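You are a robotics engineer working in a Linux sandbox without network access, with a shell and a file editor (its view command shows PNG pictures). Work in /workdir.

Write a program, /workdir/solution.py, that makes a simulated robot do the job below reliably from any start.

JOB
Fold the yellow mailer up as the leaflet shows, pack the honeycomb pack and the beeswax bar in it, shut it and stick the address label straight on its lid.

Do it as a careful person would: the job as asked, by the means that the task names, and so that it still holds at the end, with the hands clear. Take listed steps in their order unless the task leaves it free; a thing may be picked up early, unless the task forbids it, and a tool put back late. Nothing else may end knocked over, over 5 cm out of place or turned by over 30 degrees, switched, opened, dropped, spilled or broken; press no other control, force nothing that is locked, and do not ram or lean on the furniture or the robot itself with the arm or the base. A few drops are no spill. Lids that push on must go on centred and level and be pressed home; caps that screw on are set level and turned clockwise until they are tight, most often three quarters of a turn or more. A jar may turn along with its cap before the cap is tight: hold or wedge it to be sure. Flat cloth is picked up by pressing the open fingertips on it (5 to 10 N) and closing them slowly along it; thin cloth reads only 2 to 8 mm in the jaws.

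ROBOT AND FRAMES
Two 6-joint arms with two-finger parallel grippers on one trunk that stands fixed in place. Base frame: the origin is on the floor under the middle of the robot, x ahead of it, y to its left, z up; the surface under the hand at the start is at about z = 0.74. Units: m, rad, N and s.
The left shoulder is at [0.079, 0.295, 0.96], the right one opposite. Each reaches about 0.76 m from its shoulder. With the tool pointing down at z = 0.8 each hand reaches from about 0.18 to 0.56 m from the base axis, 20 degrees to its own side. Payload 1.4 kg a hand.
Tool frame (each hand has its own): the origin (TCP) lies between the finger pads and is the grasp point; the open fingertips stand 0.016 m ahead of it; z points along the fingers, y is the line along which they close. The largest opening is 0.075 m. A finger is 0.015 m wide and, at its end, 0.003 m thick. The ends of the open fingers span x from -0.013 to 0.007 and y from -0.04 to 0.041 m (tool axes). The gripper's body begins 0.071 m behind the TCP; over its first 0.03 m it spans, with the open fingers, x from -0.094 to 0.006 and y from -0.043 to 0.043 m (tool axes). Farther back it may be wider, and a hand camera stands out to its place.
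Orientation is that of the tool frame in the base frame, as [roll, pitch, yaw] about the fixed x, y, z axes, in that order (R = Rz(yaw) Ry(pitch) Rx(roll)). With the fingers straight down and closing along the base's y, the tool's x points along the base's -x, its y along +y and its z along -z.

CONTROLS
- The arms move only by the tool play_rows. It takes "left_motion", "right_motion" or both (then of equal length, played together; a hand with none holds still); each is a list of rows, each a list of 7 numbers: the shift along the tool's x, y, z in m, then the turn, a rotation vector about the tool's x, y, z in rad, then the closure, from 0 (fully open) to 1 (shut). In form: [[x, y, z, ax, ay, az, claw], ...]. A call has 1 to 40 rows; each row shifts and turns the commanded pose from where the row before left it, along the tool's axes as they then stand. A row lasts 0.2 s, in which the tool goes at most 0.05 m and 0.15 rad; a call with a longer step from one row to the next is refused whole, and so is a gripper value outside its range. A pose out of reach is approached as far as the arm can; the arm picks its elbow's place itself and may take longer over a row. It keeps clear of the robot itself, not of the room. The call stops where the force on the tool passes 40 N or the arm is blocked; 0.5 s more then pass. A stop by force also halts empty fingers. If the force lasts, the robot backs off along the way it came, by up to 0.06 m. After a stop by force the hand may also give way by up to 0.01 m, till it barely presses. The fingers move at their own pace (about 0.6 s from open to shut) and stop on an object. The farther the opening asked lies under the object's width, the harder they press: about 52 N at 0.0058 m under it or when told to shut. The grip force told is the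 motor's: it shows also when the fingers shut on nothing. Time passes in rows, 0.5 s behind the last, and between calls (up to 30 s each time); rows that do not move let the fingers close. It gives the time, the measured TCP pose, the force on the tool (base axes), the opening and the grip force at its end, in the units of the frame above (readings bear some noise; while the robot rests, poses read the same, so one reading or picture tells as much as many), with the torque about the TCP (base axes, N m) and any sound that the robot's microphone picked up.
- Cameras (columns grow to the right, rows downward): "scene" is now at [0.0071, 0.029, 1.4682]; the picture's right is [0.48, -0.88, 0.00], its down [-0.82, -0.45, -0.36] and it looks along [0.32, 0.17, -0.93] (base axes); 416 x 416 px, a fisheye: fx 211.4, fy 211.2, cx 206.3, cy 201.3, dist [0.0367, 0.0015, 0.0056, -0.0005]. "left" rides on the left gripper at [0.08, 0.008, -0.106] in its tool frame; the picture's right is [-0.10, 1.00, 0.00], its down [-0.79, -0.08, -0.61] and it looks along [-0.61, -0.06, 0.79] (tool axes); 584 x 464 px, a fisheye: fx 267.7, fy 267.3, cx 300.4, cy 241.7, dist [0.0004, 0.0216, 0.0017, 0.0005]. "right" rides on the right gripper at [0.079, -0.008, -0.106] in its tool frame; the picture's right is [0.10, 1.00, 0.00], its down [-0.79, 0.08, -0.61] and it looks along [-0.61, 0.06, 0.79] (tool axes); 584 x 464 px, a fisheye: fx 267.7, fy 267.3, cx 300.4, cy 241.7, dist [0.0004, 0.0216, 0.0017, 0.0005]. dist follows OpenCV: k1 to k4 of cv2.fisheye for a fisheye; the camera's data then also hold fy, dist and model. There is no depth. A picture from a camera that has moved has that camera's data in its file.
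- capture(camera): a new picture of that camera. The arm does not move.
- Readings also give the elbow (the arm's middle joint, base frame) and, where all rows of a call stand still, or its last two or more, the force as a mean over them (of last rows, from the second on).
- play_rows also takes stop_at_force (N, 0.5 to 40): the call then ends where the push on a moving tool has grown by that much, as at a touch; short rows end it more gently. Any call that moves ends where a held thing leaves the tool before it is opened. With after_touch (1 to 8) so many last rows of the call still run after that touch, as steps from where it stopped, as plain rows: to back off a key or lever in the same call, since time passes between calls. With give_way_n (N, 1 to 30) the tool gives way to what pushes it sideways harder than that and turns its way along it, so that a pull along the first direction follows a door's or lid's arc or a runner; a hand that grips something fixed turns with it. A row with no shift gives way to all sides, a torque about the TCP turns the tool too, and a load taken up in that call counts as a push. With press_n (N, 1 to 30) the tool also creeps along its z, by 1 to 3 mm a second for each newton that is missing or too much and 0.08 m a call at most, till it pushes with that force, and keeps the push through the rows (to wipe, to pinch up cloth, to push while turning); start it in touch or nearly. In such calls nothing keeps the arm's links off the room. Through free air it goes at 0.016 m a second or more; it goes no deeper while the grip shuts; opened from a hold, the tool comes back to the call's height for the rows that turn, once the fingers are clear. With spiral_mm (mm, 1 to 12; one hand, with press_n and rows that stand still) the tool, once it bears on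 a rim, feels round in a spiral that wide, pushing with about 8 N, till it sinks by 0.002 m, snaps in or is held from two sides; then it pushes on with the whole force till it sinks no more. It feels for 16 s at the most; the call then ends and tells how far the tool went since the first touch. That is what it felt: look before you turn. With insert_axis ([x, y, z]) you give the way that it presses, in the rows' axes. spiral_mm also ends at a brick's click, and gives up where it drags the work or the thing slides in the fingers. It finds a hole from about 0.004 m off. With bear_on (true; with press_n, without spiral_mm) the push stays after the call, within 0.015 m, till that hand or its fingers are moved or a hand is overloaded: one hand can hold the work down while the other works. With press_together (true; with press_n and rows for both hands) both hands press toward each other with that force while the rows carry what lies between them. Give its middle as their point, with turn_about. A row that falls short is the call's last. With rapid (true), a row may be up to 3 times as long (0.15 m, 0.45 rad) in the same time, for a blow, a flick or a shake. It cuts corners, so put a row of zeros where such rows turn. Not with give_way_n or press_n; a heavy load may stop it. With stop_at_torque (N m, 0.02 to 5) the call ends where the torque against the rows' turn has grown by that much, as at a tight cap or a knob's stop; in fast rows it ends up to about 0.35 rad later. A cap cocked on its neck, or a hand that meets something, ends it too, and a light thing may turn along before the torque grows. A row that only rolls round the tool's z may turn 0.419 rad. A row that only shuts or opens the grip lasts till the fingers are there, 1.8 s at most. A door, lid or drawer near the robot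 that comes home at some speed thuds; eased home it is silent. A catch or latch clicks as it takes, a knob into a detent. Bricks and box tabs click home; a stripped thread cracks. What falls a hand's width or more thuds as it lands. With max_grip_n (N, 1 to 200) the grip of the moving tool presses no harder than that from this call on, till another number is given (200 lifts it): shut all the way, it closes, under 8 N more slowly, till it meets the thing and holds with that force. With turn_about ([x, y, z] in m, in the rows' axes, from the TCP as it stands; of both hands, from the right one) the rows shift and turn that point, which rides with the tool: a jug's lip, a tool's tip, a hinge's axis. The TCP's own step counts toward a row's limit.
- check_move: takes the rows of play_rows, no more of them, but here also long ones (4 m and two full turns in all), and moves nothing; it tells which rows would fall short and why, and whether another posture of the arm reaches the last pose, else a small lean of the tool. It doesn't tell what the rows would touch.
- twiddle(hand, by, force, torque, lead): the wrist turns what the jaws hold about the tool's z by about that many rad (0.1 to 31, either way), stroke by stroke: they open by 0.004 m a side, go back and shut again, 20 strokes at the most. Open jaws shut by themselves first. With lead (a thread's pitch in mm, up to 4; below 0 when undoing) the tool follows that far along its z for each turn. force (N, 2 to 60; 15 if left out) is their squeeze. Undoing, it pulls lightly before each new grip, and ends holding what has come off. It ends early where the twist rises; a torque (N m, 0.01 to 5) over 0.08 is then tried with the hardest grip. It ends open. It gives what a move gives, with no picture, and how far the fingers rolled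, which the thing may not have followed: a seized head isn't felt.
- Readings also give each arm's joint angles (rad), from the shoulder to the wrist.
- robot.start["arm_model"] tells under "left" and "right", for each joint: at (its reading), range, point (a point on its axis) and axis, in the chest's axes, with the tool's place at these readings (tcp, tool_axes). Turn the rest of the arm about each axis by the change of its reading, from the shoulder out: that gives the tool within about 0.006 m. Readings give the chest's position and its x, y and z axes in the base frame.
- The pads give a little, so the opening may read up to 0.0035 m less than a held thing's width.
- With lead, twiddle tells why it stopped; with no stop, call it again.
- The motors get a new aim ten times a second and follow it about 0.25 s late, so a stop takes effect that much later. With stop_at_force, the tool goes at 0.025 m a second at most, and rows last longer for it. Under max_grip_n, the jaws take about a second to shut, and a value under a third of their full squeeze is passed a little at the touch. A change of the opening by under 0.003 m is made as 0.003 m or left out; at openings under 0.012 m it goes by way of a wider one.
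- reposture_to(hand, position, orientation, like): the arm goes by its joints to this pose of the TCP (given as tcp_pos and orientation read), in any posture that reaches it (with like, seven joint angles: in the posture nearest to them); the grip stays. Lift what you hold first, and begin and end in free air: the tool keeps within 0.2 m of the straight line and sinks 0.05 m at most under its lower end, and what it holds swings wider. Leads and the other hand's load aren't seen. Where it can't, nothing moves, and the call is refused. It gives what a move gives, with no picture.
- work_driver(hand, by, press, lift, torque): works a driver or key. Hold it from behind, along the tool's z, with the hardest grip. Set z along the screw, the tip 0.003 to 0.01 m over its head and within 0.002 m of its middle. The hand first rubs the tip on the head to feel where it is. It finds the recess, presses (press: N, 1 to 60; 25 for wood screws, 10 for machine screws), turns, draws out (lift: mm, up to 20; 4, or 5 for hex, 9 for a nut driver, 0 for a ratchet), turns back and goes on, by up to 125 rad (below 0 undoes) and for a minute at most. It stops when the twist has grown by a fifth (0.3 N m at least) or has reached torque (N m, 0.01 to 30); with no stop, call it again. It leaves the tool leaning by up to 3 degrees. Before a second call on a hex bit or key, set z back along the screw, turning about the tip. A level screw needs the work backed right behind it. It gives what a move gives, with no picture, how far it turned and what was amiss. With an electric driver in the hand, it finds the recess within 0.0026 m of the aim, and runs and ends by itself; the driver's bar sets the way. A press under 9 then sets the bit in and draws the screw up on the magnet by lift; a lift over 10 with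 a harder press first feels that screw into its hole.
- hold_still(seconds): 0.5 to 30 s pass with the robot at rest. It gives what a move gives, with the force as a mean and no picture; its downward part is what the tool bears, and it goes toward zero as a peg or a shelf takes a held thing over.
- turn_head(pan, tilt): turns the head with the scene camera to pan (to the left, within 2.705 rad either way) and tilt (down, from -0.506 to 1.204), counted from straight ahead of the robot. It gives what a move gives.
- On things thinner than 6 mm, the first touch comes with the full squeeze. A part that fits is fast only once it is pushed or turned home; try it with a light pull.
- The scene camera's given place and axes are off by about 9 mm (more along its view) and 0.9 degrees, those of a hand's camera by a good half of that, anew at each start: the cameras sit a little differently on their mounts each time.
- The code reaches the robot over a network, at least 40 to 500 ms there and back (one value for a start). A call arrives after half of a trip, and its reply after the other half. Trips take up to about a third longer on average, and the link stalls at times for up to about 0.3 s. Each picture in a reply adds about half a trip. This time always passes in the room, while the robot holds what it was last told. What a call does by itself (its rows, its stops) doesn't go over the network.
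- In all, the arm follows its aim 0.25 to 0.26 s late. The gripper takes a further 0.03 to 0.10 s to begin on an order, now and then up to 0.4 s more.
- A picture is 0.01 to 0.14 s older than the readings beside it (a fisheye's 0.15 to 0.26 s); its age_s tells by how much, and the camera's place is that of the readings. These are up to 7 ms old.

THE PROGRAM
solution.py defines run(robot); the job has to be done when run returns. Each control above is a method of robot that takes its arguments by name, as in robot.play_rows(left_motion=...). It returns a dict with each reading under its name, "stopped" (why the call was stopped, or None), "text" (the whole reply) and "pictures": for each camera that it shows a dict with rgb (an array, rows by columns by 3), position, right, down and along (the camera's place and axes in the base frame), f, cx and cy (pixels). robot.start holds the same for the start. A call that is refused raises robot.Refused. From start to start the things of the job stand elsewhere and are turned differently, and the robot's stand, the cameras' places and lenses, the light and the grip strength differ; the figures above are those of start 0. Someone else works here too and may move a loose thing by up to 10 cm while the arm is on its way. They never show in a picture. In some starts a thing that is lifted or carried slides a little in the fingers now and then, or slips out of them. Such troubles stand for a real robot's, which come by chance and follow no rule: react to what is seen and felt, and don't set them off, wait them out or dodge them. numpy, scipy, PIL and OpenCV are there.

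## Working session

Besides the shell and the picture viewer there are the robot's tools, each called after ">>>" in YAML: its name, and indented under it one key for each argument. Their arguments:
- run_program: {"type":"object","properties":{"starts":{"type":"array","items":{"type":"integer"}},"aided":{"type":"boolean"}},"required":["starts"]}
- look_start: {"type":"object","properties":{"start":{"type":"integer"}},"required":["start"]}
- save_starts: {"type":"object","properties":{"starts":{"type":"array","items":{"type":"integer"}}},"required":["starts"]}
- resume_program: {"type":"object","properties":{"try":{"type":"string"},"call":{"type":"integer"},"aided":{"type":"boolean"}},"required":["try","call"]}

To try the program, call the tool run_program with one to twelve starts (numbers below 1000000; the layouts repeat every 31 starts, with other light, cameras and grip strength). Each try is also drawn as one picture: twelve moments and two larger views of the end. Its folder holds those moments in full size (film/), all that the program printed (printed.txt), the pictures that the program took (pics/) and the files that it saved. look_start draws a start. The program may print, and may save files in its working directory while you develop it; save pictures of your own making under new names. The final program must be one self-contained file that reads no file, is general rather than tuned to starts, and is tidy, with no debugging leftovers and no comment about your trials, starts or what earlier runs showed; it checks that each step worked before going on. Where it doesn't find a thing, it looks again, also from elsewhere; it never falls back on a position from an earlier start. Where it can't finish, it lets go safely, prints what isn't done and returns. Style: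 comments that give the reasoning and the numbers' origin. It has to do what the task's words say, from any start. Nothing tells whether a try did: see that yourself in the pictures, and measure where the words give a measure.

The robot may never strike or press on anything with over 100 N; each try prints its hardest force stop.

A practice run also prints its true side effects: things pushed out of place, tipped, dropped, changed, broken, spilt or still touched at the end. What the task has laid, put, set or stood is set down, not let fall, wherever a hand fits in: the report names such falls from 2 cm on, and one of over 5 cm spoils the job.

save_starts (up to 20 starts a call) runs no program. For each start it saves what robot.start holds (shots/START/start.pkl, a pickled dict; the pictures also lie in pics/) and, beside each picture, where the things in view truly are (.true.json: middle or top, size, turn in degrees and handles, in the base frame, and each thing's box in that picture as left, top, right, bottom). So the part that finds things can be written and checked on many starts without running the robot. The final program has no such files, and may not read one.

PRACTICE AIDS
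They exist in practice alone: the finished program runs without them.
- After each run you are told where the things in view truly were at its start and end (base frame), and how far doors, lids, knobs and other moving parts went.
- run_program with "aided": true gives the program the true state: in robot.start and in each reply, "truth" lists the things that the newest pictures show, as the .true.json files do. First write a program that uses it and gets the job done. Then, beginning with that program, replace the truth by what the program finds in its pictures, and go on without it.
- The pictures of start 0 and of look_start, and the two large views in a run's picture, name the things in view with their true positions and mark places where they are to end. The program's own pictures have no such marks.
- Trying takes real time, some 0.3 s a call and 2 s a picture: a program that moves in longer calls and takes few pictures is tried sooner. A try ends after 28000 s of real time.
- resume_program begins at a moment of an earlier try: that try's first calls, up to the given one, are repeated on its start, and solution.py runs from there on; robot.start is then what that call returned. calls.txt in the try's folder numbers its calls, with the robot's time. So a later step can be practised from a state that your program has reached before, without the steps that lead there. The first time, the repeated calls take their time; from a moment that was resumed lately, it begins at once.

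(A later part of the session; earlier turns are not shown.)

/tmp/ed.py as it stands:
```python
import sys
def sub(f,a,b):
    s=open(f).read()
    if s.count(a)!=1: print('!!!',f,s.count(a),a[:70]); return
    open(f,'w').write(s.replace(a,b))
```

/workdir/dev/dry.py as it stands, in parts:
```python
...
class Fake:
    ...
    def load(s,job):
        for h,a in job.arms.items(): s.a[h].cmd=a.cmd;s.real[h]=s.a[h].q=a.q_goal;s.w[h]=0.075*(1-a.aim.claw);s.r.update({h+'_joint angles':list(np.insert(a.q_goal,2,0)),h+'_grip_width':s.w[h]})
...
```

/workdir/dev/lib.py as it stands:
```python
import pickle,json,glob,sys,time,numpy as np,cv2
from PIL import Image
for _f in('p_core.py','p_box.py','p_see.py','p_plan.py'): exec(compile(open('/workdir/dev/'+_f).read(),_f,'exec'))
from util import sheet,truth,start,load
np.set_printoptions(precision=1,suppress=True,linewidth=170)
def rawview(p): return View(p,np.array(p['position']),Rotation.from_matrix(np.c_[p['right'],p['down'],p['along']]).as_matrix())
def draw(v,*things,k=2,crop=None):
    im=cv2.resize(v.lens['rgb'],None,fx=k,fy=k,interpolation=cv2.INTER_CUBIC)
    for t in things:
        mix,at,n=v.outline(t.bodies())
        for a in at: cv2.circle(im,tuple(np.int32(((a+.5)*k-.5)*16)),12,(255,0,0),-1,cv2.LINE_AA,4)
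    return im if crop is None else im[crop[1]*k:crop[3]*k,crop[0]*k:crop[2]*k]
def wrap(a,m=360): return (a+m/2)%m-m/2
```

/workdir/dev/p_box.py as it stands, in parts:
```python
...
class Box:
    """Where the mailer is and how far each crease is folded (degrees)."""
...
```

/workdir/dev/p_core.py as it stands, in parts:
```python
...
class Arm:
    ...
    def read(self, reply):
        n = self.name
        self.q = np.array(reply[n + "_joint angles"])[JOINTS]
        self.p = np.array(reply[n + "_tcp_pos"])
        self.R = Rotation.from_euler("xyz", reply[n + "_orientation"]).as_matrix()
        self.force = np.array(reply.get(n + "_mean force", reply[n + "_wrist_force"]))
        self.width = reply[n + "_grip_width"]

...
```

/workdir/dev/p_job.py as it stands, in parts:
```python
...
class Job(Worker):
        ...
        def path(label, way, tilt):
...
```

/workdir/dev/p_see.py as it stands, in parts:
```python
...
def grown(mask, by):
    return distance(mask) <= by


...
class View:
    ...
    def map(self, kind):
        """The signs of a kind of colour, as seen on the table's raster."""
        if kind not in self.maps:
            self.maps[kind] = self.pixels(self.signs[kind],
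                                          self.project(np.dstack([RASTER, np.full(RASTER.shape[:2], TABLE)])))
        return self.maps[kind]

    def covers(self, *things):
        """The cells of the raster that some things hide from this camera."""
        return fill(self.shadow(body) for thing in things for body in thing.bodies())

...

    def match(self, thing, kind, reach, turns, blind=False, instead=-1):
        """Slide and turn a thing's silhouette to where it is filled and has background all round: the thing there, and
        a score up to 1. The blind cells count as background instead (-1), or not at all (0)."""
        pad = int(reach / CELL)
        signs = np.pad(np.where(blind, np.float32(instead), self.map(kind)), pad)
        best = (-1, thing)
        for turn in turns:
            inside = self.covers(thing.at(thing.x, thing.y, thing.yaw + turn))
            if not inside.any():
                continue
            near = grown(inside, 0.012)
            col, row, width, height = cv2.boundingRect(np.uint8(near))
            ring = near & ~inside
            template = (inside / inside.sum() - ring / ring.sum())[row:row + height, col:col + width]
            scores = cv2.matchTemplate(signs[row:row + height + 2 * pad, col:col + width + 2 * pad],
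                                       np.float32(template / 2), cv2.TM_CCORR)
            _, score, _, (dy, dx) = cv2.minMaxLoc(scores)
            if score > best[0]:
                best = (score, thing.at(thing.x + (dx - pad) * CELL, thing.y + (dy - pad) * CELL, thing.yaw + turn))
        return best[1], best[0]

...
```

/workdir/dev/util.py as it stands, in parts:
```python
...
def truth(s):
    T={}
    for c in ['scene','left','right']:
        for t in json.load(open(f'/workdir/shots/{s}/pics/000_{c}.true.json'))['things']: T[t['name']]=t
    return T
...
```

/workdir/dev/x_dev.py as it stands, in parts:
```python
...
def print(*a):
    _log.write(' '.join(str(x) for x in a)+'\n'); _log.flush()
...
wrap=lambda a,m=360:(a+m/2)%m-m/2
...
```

View /tmp/v.png

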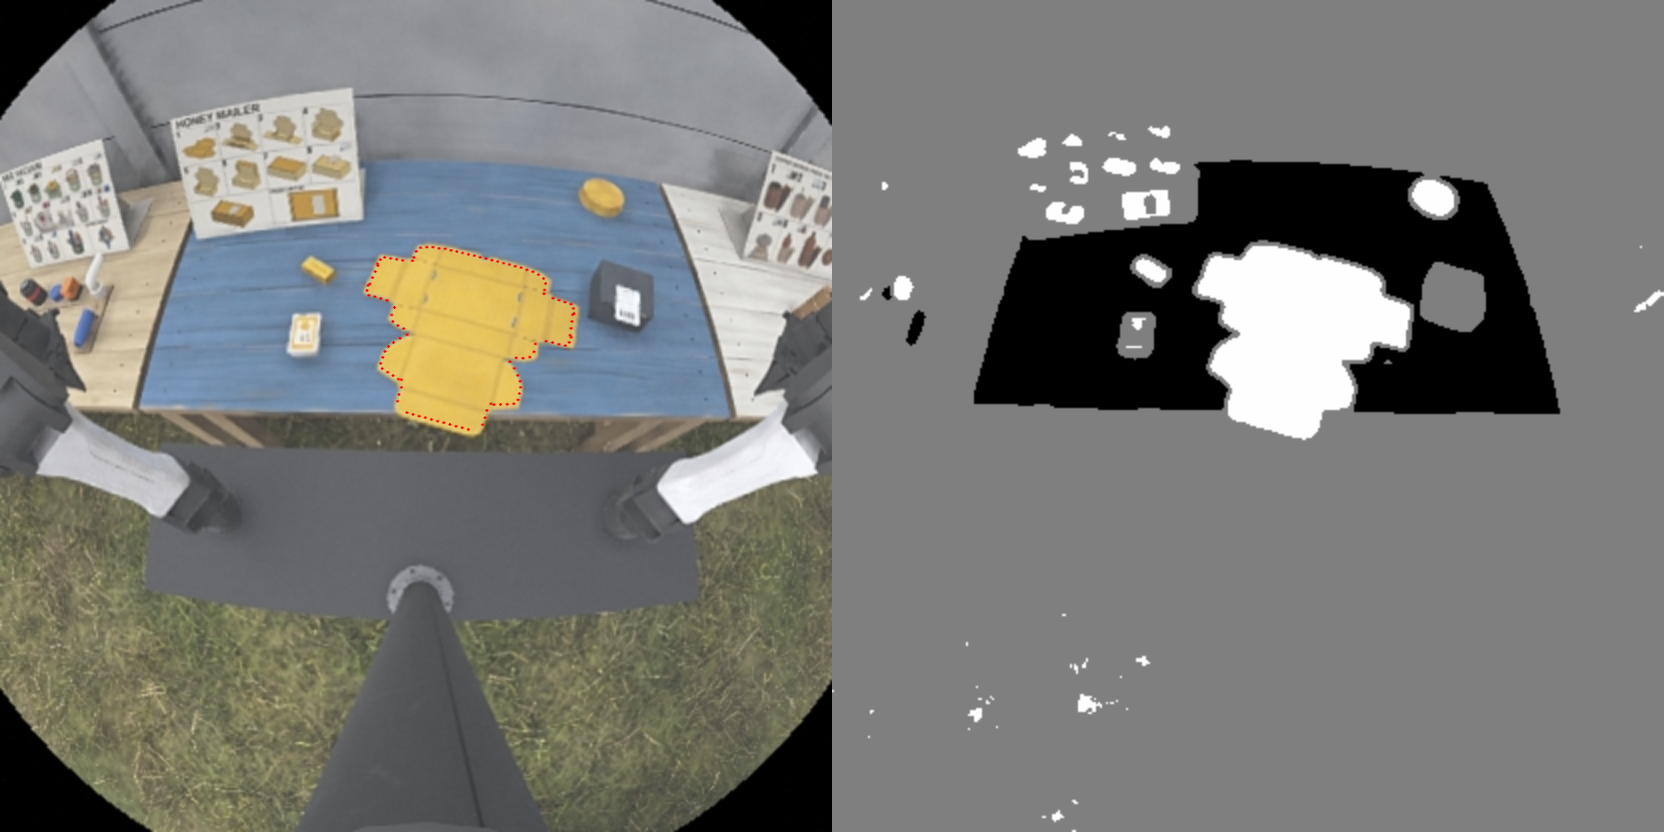

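```bash
cd /workdir/dev; cat > /tmp/t1.py <<'E'
import sys; sys.path.insert(0,'/workdir/dev')
exec(open('/workdir/dev/lib.py').read())
p=load(f'/workdir/runs/071_start1022/pics/007_scene.png'); v=rawview(p)
print({k:p[k] for k in p if k!='rgb'})
box=Box(0.45,0,0)
for t in list(range(-60,-39,5))+list(range(60,91,5)):
    m,s=v.match(box,'yellow',0.35,[t]); print(t,round(m.x,3),round(m.y,3),round(s,2))
m,s=v.match(box,'yellow',0.35,[75])
im=np.uint8(np.dstack([v.map('yellow')]*3)*127+127); c=v.covers(m); im[c&grown(~c,0.003)]=(255,0,0)
Image.fromarray(cv2.resize(im,None,fx=2,fy=2,interpolation=0)).save('/tmp/v.png')
E
python3 /tmp/t1.py
```

```text
{'position': array([0. , 0. , 1.5]), 'right': array([ 0., -1.,  0.]), 'down': array([-0.9, -0. , -0.4]), 'along': array([ 0.4,  0. , -0.9]), 'f': 211.4, 'cx': 206.3, 'cy': 201.3, 'fy': 211.2, 'dist': array([ 0.,  0.,  0., -0.]), 'model': 'fisheye', 'age_s': 0.172}
-60 0.458 -0.113 0.42
-55 0.48 -0.115 0.45
-50 0.49 -0.115 0.47
-45 0.503 -0.107 0.44
-40 0.512 -0.1 0.4
60 0.547 -0.177 0.43
65 0.547 -0.158 0.44
70 0.547 -0.147 0.43
75 0.56 -0.11 0.43
80 0.562 -0.095 0.44
85 0.575 -0.088 0.44
90 0.578 -0.077 0.42
```

View /tmp/v.png

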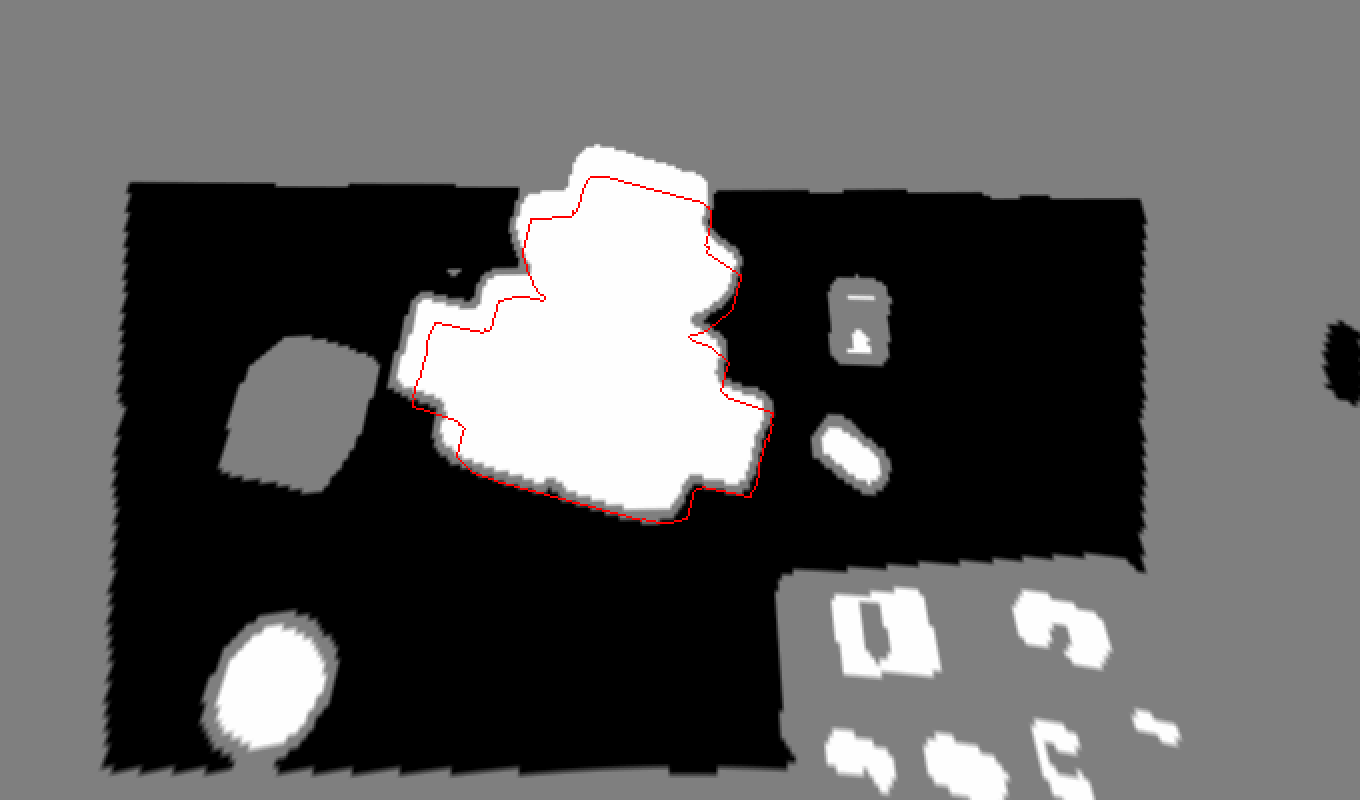

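```bash
cd /workdir/dev; mkdir -p old/72; cp p_*.py x_dev.py old/72/; python3 - <<'E'
exec(open('/tmp/ed.py').read())
sub('p_see.py','''    def match(self, thing, kind, reach, turns, blind=False, instead=-1):''','''    def match(self, thing, kind, reach, turns, blind=False, instead=-1, margin=0.012):''')
sub('p_see.py','''near = grown(inside, 0.012)''','''near = grown(inside, margin)''')
E
ls /workdir/runs | wc -l; ls /workdir/runs/06[5-9]*/pics/007_scene.png /workdir/runs/07*/pics/007_scene.png | wc -l
cat > /tmp/t2.py <<'E'
import sys; sys.path.insert(0,'/workdir/dev')
exec(open('/workdir/dev/lib.py').read())
fs=sorted(glob.glob('/workdir/runs/069*/pics/007_scene.png')+glob.glob('/workdir/runs/071*/pics/007_scene.png'))
for f in fs:
    st=int(f.split('start')[1].split('/')[0]); v=rawview(load(f)); out=[]
    T=[t for n,t in truth(st%31).items() if 'mailer' in n][0]; ty=T['turn']if 'turn' in T else T
    for m in (0.012,0.025,0.04):
        sc={t:v.match(Box(0.45,0,0),'yellow',0.2,[t],margin=m)[1] for t in range(-180,180,10)}
        b=max(sc,key=sc.get); o=max(s for t,s in sc.items() if abs(wrap(t-b))>35)
        out.append(f'{b:5d} {sc[b]:.2f} {o:.2f}')
    print(st,ty,' | '.join(out),flush=True)
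E
time python3 /tmp/t2.py
```

```text
191
68
1000 {'name': 'yellow mailer', 'centre': [0.393, 0.112, 0.741], 'size': [0.196, 0.118, 0.003], 'yaw': 117.0, 'tilt': 0, 'foot_top_z': [0.74, 0.743], 'box': [305, 166, 440, 273]}   120 0.60 0.51 |   120 0.69 0.56 |   120 0.72 0.59
1001 {'name': 'yellow mailer', 'centre': [0.401, -0.023, 0.741], 'size': [0.196, 0.118, 0.003], 'yaw': -131.0, 'tilt': 0, 'foot_top_z': [0.74, 0.743], 'box': [277, 119, 425, 249]}  -130 0.59 0.43 |  -130 0.75 0.52 |  -130 0.80 0.61
1002 {'name': 'yellow mailer', 'centre': [0.377, 0.179, 0.741], 'size': [0.196, 0.118, 0.003], 'yaw': -81.0, 'tilt': 0, 'foot_top_z': [0.74, 0.743], 'box': [320, 181, 455, 255]}   -80 0.46 0.40 |   -80 0.66 0.46 |   -80 0.74 0.55
1003 {'name': 'yellow mailer', 'centre': [0.444, -0.156, 0.741], 'size': [0.196, 0.118, 0.003], 'yaw': -121.0, 'tilt': 0, 'foot_top_z': [0.74, 0.743], 'box': [274, 111, 431, 244]}  -120 0.46 0.40 |  -120 0.67 0.47 |  -120 0.75 0.56
1004 {'name': 'yellow mailer', 'centre': [0.355, 0.136, 0.741], 'size': [0.196, 0.118, 0.003], 'yaw': -58.0, 'tilt': 0, 'foot_top_z': [0.74, 0.743], 'box': [303, 123, 454, 249]}   -60 0.53 0.44 |   -60 0.74 0.52 |   -60 0.80 0.60
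1005 {'name': 'yellow mailer', 'centre': [0.365, 0.019, 0.741], 'size': [0.196, 0.118, 0.003], 'yaw': -85.0, 'tilt': 0, 'foot_top_z': [0.74, 0.743], 'box': [298, 117, 464, 219]}   -80 0.48 0.47 |   -80 0.64 0.52 |   -80 0.76 0.61
1006 {'name': 'yellow mailer', 'centre': [0.536, 0.094, 0.741], 'size': [0.196, 0.118, 0.003], 'yaw': 147.0, 'tilt': 0, 'foot_top_z': [0.74, 0.743], 'box': [300, 260, 418, 327]}   150 0.57 0.48 |   150 0.73 0.55 |   150 0.78 0.62
1007 {'name': 'yellow mailer', 'centre': [0.45, 0.047, 0.741], 'size': [0.196, 0.118, 0.003], 'yaw': -153.0, 'tilt': 0, 'foot_top_z': [0.74, 0.743], 'box': [323, 155, 428, 280]}  -150 0.48 0.45 |  -150 0.66 0.51 |  -150 0.77 0.60
1008 {'name': 'yellow mailer', 'centre': [0.417, 0.108, 0.741], 'size': [0.196, 0.118, 0.003], 'yaw': -92.0, 'tilt': 0, 'foot_top_z': [0.74, 0.743], 'box': [312, 196, 445, 274]}   -90 0.72 0.49 |   -90 0.85 0.60 |   -90 0.89 0.69
1009 {'name': 'yellow mailer', 'centre': [0.388, -0.061, 0.741], 'size': [0.196, 0.118, 0.003], 'yaw': -41.0, 'tilt': 0, 'foot_top_z': [0.74, 0.743], 'box': [237, 106, 404, 249]}   -40 0.54 0.42 |   -40 0.72 0.51 |   -40 0.78 0.59
1010 {'name': 'yellow mailer', 'centre': [0.406, 0.16, 0.741], 'size': [0.196, 0.118, 0.003], 'yaw': 176.0, 'tilt': 0, 'foot_top_z': [0.74, 0.743], 'box': [332, 167, 443, 280]}  -180 0.66 0.51 |  -180 0.77 0.58 |  -180 0.81 0.64
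1011 {'name': 'yellow mailer', 'centre': [0.447, -0.003, 0.741], 'size': [0.196, 0.118, 0.003], 'yaw': -122.0, 'tilt': 0, 'foot_top_z': [0.74, 0.743], 'box': [268, 170, 393, 268]}  -120 0.81 0.51 |  -120 0.87 0.60 |  -120 0.88 0.66
1012 {'name': 'yellow mailer', 'centre': [0.507, 0.085, 0.741], 'size': [0.196, 0.118, 0.003], 'yaw': 99.0, 'tilt': 0, 'foot_top_z': [0.74, 0.743], 'box': [304, 234, 412, 285]}   100 0.68 0.48 |   100 0.78 0.55 |   100 0.79 0.61
1013 {'name': 'yellow mailer', 'centre': [0.435, -0.075, 0.741], 'size': [0.196, 0.118, 0.003], 'yaw': -101.0, 'tilt': 0, 'foot_top_z': [0.74, 0.743], 'box': [304, 150, 461, 266]}  -100 0.50 0.46 |  -100 0.74 0.52 |  -100 0.84 0.62
1014 {'name': 'yellow mailer', 'centre': [0.352, 0.092, 0.741], 'size': [0.196, 0.118, 0.003], 'yaw': -83.0, 'tilt': 0, 'foot_top_z': [0.74, 0.743], 'box': [289, 156, 440, 238]}   -80 0.50 0.46 |   -80 0.69 0.53 |   -80 0.79 0.62
1015 {'name': 'yellow mailer', 'centre': [0.359, -0.012, 0.741], 'size': [0.196, 0.118, 0.003], 'yaw': -89.0, 'tilt': 0, 'foot_top_z': [0.74, 0.743], 'box': [282, 113, 446, 217]}   -90 0.67 0.47 |   -90 0.84 0.56 |   -90 0.87 0.64
1016 {'name': 'yellow mailer', 'centre': [0.442, 0.078, 0.741], 'size': [0.196, 0.118, 0.003], 'yaw': -147.0, 'tilt': 0, 'foot_top_z': [0.74, 0.743], 'box': [336, 162, 431, 274]}  -150 0.64 0.45 |  -150 0.77 0.54 |  -150 0.79 0.60
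1018 {'name': 'yellow mailer', 'centre': [0.36, 0.024, 0.741], 'size': [0.196, 0.118, 0.003], 'yaw': -74.0, 'tilt': 0, 'foot_top_z': [0.74, 0.743], 'box': [299, 109, 457, 224]}   -70 0.62 0.48 |   -70 0.78 0.58 |   -70 0.83 0.66
1020 {'name': 'yellow mailer', 'centre': [0.356, 0.121, 0.741], 'size': [0.196, 0.118, 0.003], 'yaw': -151.0, 'tilt': 0, 'foot_top_z': [0.74, 0.743], 'box': [338, 107, 448, 245]}  -150 0.58 0.45 |  -150 0.73 0.54 |  -150 0.77 0.60
1021 {'name': 'yellow mailer', 'centre': [0.415, -0.013, 0.741], 'size': [0.196, 0.118, 0.003], 'yaw': -30.0, 'tilt': 0, 'foot_top_z': [0.74, 0.743], 'box': [277, 159, 400, 277]}   -30 0.67 0.47 |   -30 0.81 0.54 |   -30 0.83 0.62
1022 {'name': 'yellow mailer', 'centre': [0.51, -0.099, 0.741], 'size': [0.196, 0.118, 0.003], 'yaw': 74.0, 'tilt': 0, 'foot_top_z': [0.74, 0.743], 'box': [294, 204, 429, 287]}   -50 0.47 0.47 |    70 0.57 0.52 |    70 0.69 0.56
1031 {'name': 'yellow mailer', 'centre': [0.393, 0.112, 0.741], 'size': [0.196, 0.118, 0.003], 'yaw': 117.0, 'tilt': 0, 'foot_top_z': [0.74, 0.743], 'box': [305, 166, 440, 273]}   120 0.56 0.50 |   120 0.68 0.56 |   120 0.72 0.59
real	0m30.257s
user	0m30.050s
sys	0m0.333s
```

```bash
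cd /workdir/runs/071_start1017; cat printed.txt; tail -60 calls.txt | tr '\n' ';'; ls pics | grep png | tail -8; grep -n "def hold_rim" -B2 -A95 /workdir/dev/p_job.py
```

```text
Stopped: the right hand does not find the box's rim. Not done: fold the tuck flap; shut the lid; turn the box for the label; stick the label on.
475 1240.6 s play_rows;476 1242.0 s play_rows;477 1242.3 s capture;478 1244.6 s play_rows;479 1245.8 s play_rows;480 1247.5 s play_rows;481 1251.6 s play_rows;482 1251.9 s capture;483 1256.8 s play_rows;484 1257.1 s capture;485 1259.4 s play_rows;486 1260.6 s play_rows;487 1262.3 s play_rows;488 1263.6 s play_rows;489 1263.9 s capture;490 1266.2 s play_rows;491 1267.7 s play_rows;492 1269.1 s play_rows;493 1269.4 s capture;494 1271.7 s play_rows;495 1272.9 s play_rows;496 1274.6 s play_rows;497 1275.9 s play_rows;498 1276.2 s capture;499 1278.5 s play_rows;500 1279.7 s play_rows;501 1281.4 s play_rows;502 1282.7 s play_rows;503 1283.0 s capture;504 1285.3 s play_rows;505 1286.5 s play_rows;506 1288.2 s play_rows;507 1292.3 s play_rows;508 1292.6 s capture;509 1297.5 s play_rows;510 1297.8 s capture;511 1300.1 s play_rows;512 1301.5 s play_rows;513 1302.8 s play_rows;514 1303.2 s capture;515 1305.4 s play_rows;516 1306.7 s play_rows;517 1308.3 s play_rows;518 1309.7 s play_rows;519 1310.0 s capture;520 1312.3 s play_rows;521 1313.5 s play_rows;522 1315.2 s play_rows;523 1316.5 s play_rows;524 1316.8 s capture;525 1319.1 s play_rows;526 1320.3 s play_rows;527 1322.0 s play_rows;528 1323.3 s play_rows;529 1323.6 s capture;530 1325.9 s play_rows;531 1327.1 s play_rows;532 1328.8 s play_rows;533 1332.9 s play_rows;534 1333.2 s capture;540_scene.png
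545_scene.png
547_scene.png
551_scene.png
556_scene.png
561_scene.png
566_scene.png
571_scene.png
715-                self.attempt(partial(self.wing, side), *[{name: angle} for angle in (90, 45, 20, 0)])
716-
717:    def hold_rim(self):
718-        """The right hand bears on the middle of its wall, which loads both corners and so keeps the box from
719-        turning."""
720-        arm, R = self.arms["right"], self.box.R @ tool(-X, -Y, 30, 10)
721-        for _ in range(len(self.rims)):
722-            rim = Aim(self.box.p(self.rims[0], 5, 60), R, 1, corner(R))
723-            self.travel("right", rim.but(UP * 0.015))
724-            self.confirm()
725-            level = self.touch("right", rim)
726-            # the rim's top holds the fingertip up by about 6 mm; at its edges it is less, and the fingertip runs
727-            # sideways
728-            if arm.where()[2] - arm.aim.p[2] > (0.002 if abs(self.astray()) < 3.5 else 0.005):
729-                self.bear("right", rim.but(level), 18)
730-                if self.held():
731-                    return
732-            else:
733-                self.miss_rim()
734-            self.rig.go("right", arm.aim.but(push=np.zeros(3)), rim.but(UP * 0.015), step=0.01)
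735-        raise Upset("the right hand does not find the box's rim")
736-
737-    def astray(self):
738-        """How far outward the right fingertip has run from its aim, in mm. A leaning one runs 1 mm inward by itself."""
739-        return self.box.local(self.arms["right"].where())[0] - self.rims[0] + 1
740-
741-    def miss_rim(self):
742-        """The rim is only 9 mm wide. A fingertip that has slid off it tells on which side its middle lies."""
743-        way, missed = np.sign(self.astray()) * (abs(self.astray()) > 3), self.rims[0]
744-        self.rims = sorted(self.rims[1:], key=lambda x: (x - missed) * way > 0) + [missed]
745-
746-    def held(self):
747-        """Whether the right hand still bears on the rim; without it, the left hand would push the whole box away."""
748-        if self.arms["right"].force[2] > 9 and abs(self.astray()) < 12:
749-            return True
750-        self.miss_rim()
751-        return False
752-
753-    def tuck(self):
754-        """Fold the tuck flap as far as the wrist turns, so that a fingertip can later rest on it."""
755-        self.slide()
756-        box, grip = self.box, self.on_lid("left", 45, 59, 205, 40)
757-        turned = lambda angle: grip.but(claw=1).turned(box.p(0, 59, 174), rot(box.R @ X * np.radians(angle)))
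758-        self.hold_rim()
759-        last = self.room("left", but=["tuck"]).best(range(86, 59, -2), lambda angle: [turned(angle)])
760-        self.pinch("left", grip, 0.04)
761-        self.rig.go("left", *[turned(angle) for angle in np.linspace(0, last, 10)], step=0.012)
762-        self.show(f"tuck {last}", "left")  # dev
763-        self.check_pinch("left")
764-        self.rig.wait(4)
765-        self.most["tuck"], box.angles["tuck"] = last + 3, sprung(last + 3)
766-        self.rig.go("left", *[turned(angle) for angle in np.linspace(last, box.angles["tuck"], 5)], step=0.015)
767-        self.let_go("left", 0.04)
768-
769-    def on_tuck(self, place, lid, tuck, off=0.0):
770-        """The front finger of the open hand on the tuck flap's outside, with the force that holds both creases there.
771-        place: where along the flap, and the hand's pitch."""
772-        box, (x, pitch) = self.box, place
773-        R, angles, moments, levers = box.R @ tool(Y, -X, 15, pitch), {"lid": lid, "tuck": tuck}, [], []
774-        p = box.on("tuck", (x, 231.7 + 39, -CARD / 2 - off), angles)[0]
775-        # a crease is a spring from its rest to the farthest that it has been folded, and yields there at about 1 N mm a
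776-        # mm
777-        for name, strength in (("lid", 0.175), ("tuck", 0.16)):
778-            most = max(self.most[name], angles[name], 13)
779-            moments.append(strength * max(angles[name] - sprung(most), 0) / (most - sprung(most)))
780-            levers.append(cross(box.R @ X, p - box.on(name, (x, PANELS[name][1][1], 0), angles)[0]))
781-        push = np.linalg.lstsq(levers, moments, rcond=None)[0] * (off == 0)
782-        return Aim(p, R, claw(72), fingertip(R, box.R @ -Y, 72), push)
783-
784-    def on_top(self, place, lid, radius, opening, force=0.0, off=0.0, lean=3):
785-        """The back finger on the lid's top."""
786-        p, axes = self.box.on("lid", (place[0], 117 + radius, -CARD / 2 - off), {"lid": lid})
787-        R = self.box.R @ tool(Y, -X, lean, place[1])
788-        return Aim(p, R, claw(opening), fingertip(R, self.box.R @ Y, opening), axes[:, 2] * force)
789-
790-    def resting(self):
791-        """Where the lid and the tuck flap stand when nothing holds them."""
792-        return sprung(self.most["lid"]), sprung(self.most["tuck"])
793-
794-    def felt(self):
795-        """The flap's angle, as told by how near to the lid's crease the fingertip on it is (law of cosines)."""
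796-        span = np.linalg.norm((self.box.local(self.arms["left"].where()) - [0, 59, 59.3])[1:])
797-        return np.degrees(np.arccos(np.clip((span ** 2 - 114.7 ** 2 - 39 ** 2) / (2 * 114.7 * 39), -1, 1))) + 1
798-
799-    def lead(self, place, *stages, until=180):
800-        """The fingertip sticks to the flap by friction, so its place sets both creases, as long as neither is eased.
801-        The arm is soft, so after each stage the aims are shifted by what the hand has missed. It ends early at a flap's
802-        angle (until)."""
803-        arm, back, bias = self.arms["left"], self.box.R @ Y, 0.0
804-        self.rig.go("left", self.on_tuck(place, *self.resting(), 12), rest=1)
805-        for stage in ([(*self.resting(), 1), *stages[0]], *stages[1:]):
806-            aims = [self.on_tuck(place, *angles) for angles in stage]
807-            self.rig.go("left", *[aim.but(back * bias) for aim in aims], step=0.008)
808-            self.show(f"lead {stage[-1]} {bias * 1000:.0f} felt {self.felt():.0f}", "left", "right")  # dev
809-            self.most = {name: max(self.most[name], angle) for name, angle in zip(("lid", "tuck"), stage[-1])}
810-            if self.felt() >= until:
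811-                return
812-            # with no flap to bear on, the push carries the finger on
```

```bash
cd /workdir/runs/071_start1017; ls film; sed -n 395,476p calls.txt | awk '{printf "%s %s %s; ",$1,$2,substr($4,1,4)}'; echo; ls pics | grep png | tail -42 | tr '\n' ' '; python3 -c "
from PIL import Image
import glob
fs=sorted(glob.glob('pics/*_scene.png'))[-12:]
W=Image.new('RGB',(420*4,360*3))
for i,f in enumerate(fs): W.paste(Image.open(f).convert('RGB').crop((130,80,270,200)).resize((420,360),Image.BICUBIC),(420*(i%4),360*(i//4)))
W.save('/tmp/v.png')"
```

```text
00_0s.png
01_369s.png
02_625s.png
03_844s.png
04_1005s.png
05_1087s.png
06_1202s.png
07_1235s.png
08_1264s.png
09_1293s.png
10_1310s.png
11_1333s.png
395 1055.9 play; 396 1057.2 play; 397 1064.5 play; 398 1064.8 capt; 399 1066.7 play; 400 1068.3 play; 401 1070.0 play; 402 1072.0 play; 403 1078.2 play; 404 1078.6 capt; 405 1086.3 play; 406 1086.6 capt; 407 1088.7 play; 408 1090.1 play; 409 1095.4 play; 410 1096.9 play; 411 1101.4 play; 412 1106.2 hold; 413 1109.7 play; 414 1111.3 play; 415 1113.0 play; 416 1119.3 play; 417 1125.2 play; 418 1125.5 capt; 419 1132.5 play; 420 1132.8 capt; 421 1134.9 play; 422 1136.3 play; 423 1142.6 play; 424 1144.3 play; 425 1148.7 play; 426 1153.6 hold; 427 1157.0 play; 428 1158.6 play; 429 1160.3 play; 430 1166.5 play; 431 1172.2 play; 432 1172.5 capt; 433 1178.4 play; 434 1178.7 capt; 435 1180.9 play; 436 1182.4 play; 437 1183.7 play; 438 1184.0 capt; 439 1186.3 play; 440 1187.7 play; 441 1189.1 play; 442 1189.4 capt; 443 1191.7 play; 444 1193.2 play; 445 1194.5 play; 446 1194.8 capt; 447 1197.2 play; 448 1198.4 play; 449 1200.0 play; 450 1201.3 play; 451 1201.7 capt; 452 1203.9 play; 453 1205.1 play; 454 1206.8 play; 455 1210.8 play; 456 1211.1 capt; 457 1216.0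 play; 458 1216.3 capt; 459 1218.7 play; 460 1220.1 play; 461 1221.5 play; 462 1221.8 capt; 463 1224.0 play; 464 1225.3 play; 465 1226.9 play; 466 1228.3 play; 467 1228.6 capt; 468 1230.9 play; 469 1232.1 play; 470 1233.8 play; 471 1235.2 play; 472 1235.5 capt; 473 1237.7 play; 474 1239.0 play; 475 1240.6 play; 476 1242.0 play; 
373_scene.png 392_scene.png 394_scene.png 401_scene.png 403_scene.png 409_scene.png 414_scene.png 416_left.png 421_scene.png 427_scene.png 428_scene.png 430_left.png 435_scene.png 441_scene.png 443_scene.png 455_scene.png 457_scene.png 469_scene.png 471_scene.png 475_scene.png 479_scene.png 483_scene.png 488_scene.png 493_scene.png 495_scene.png 499_scene.png 504_scene.png 509_scene.png 514_scene.png 519_scene.png 521_scene.png 526_scene.png 530_scene.png 535_scene.png 540_scene.png 545_scene.png 547_scene.png 551_scene.png 556_scene.png 561_scene.png 566_scene.png 571_scene.png 
```

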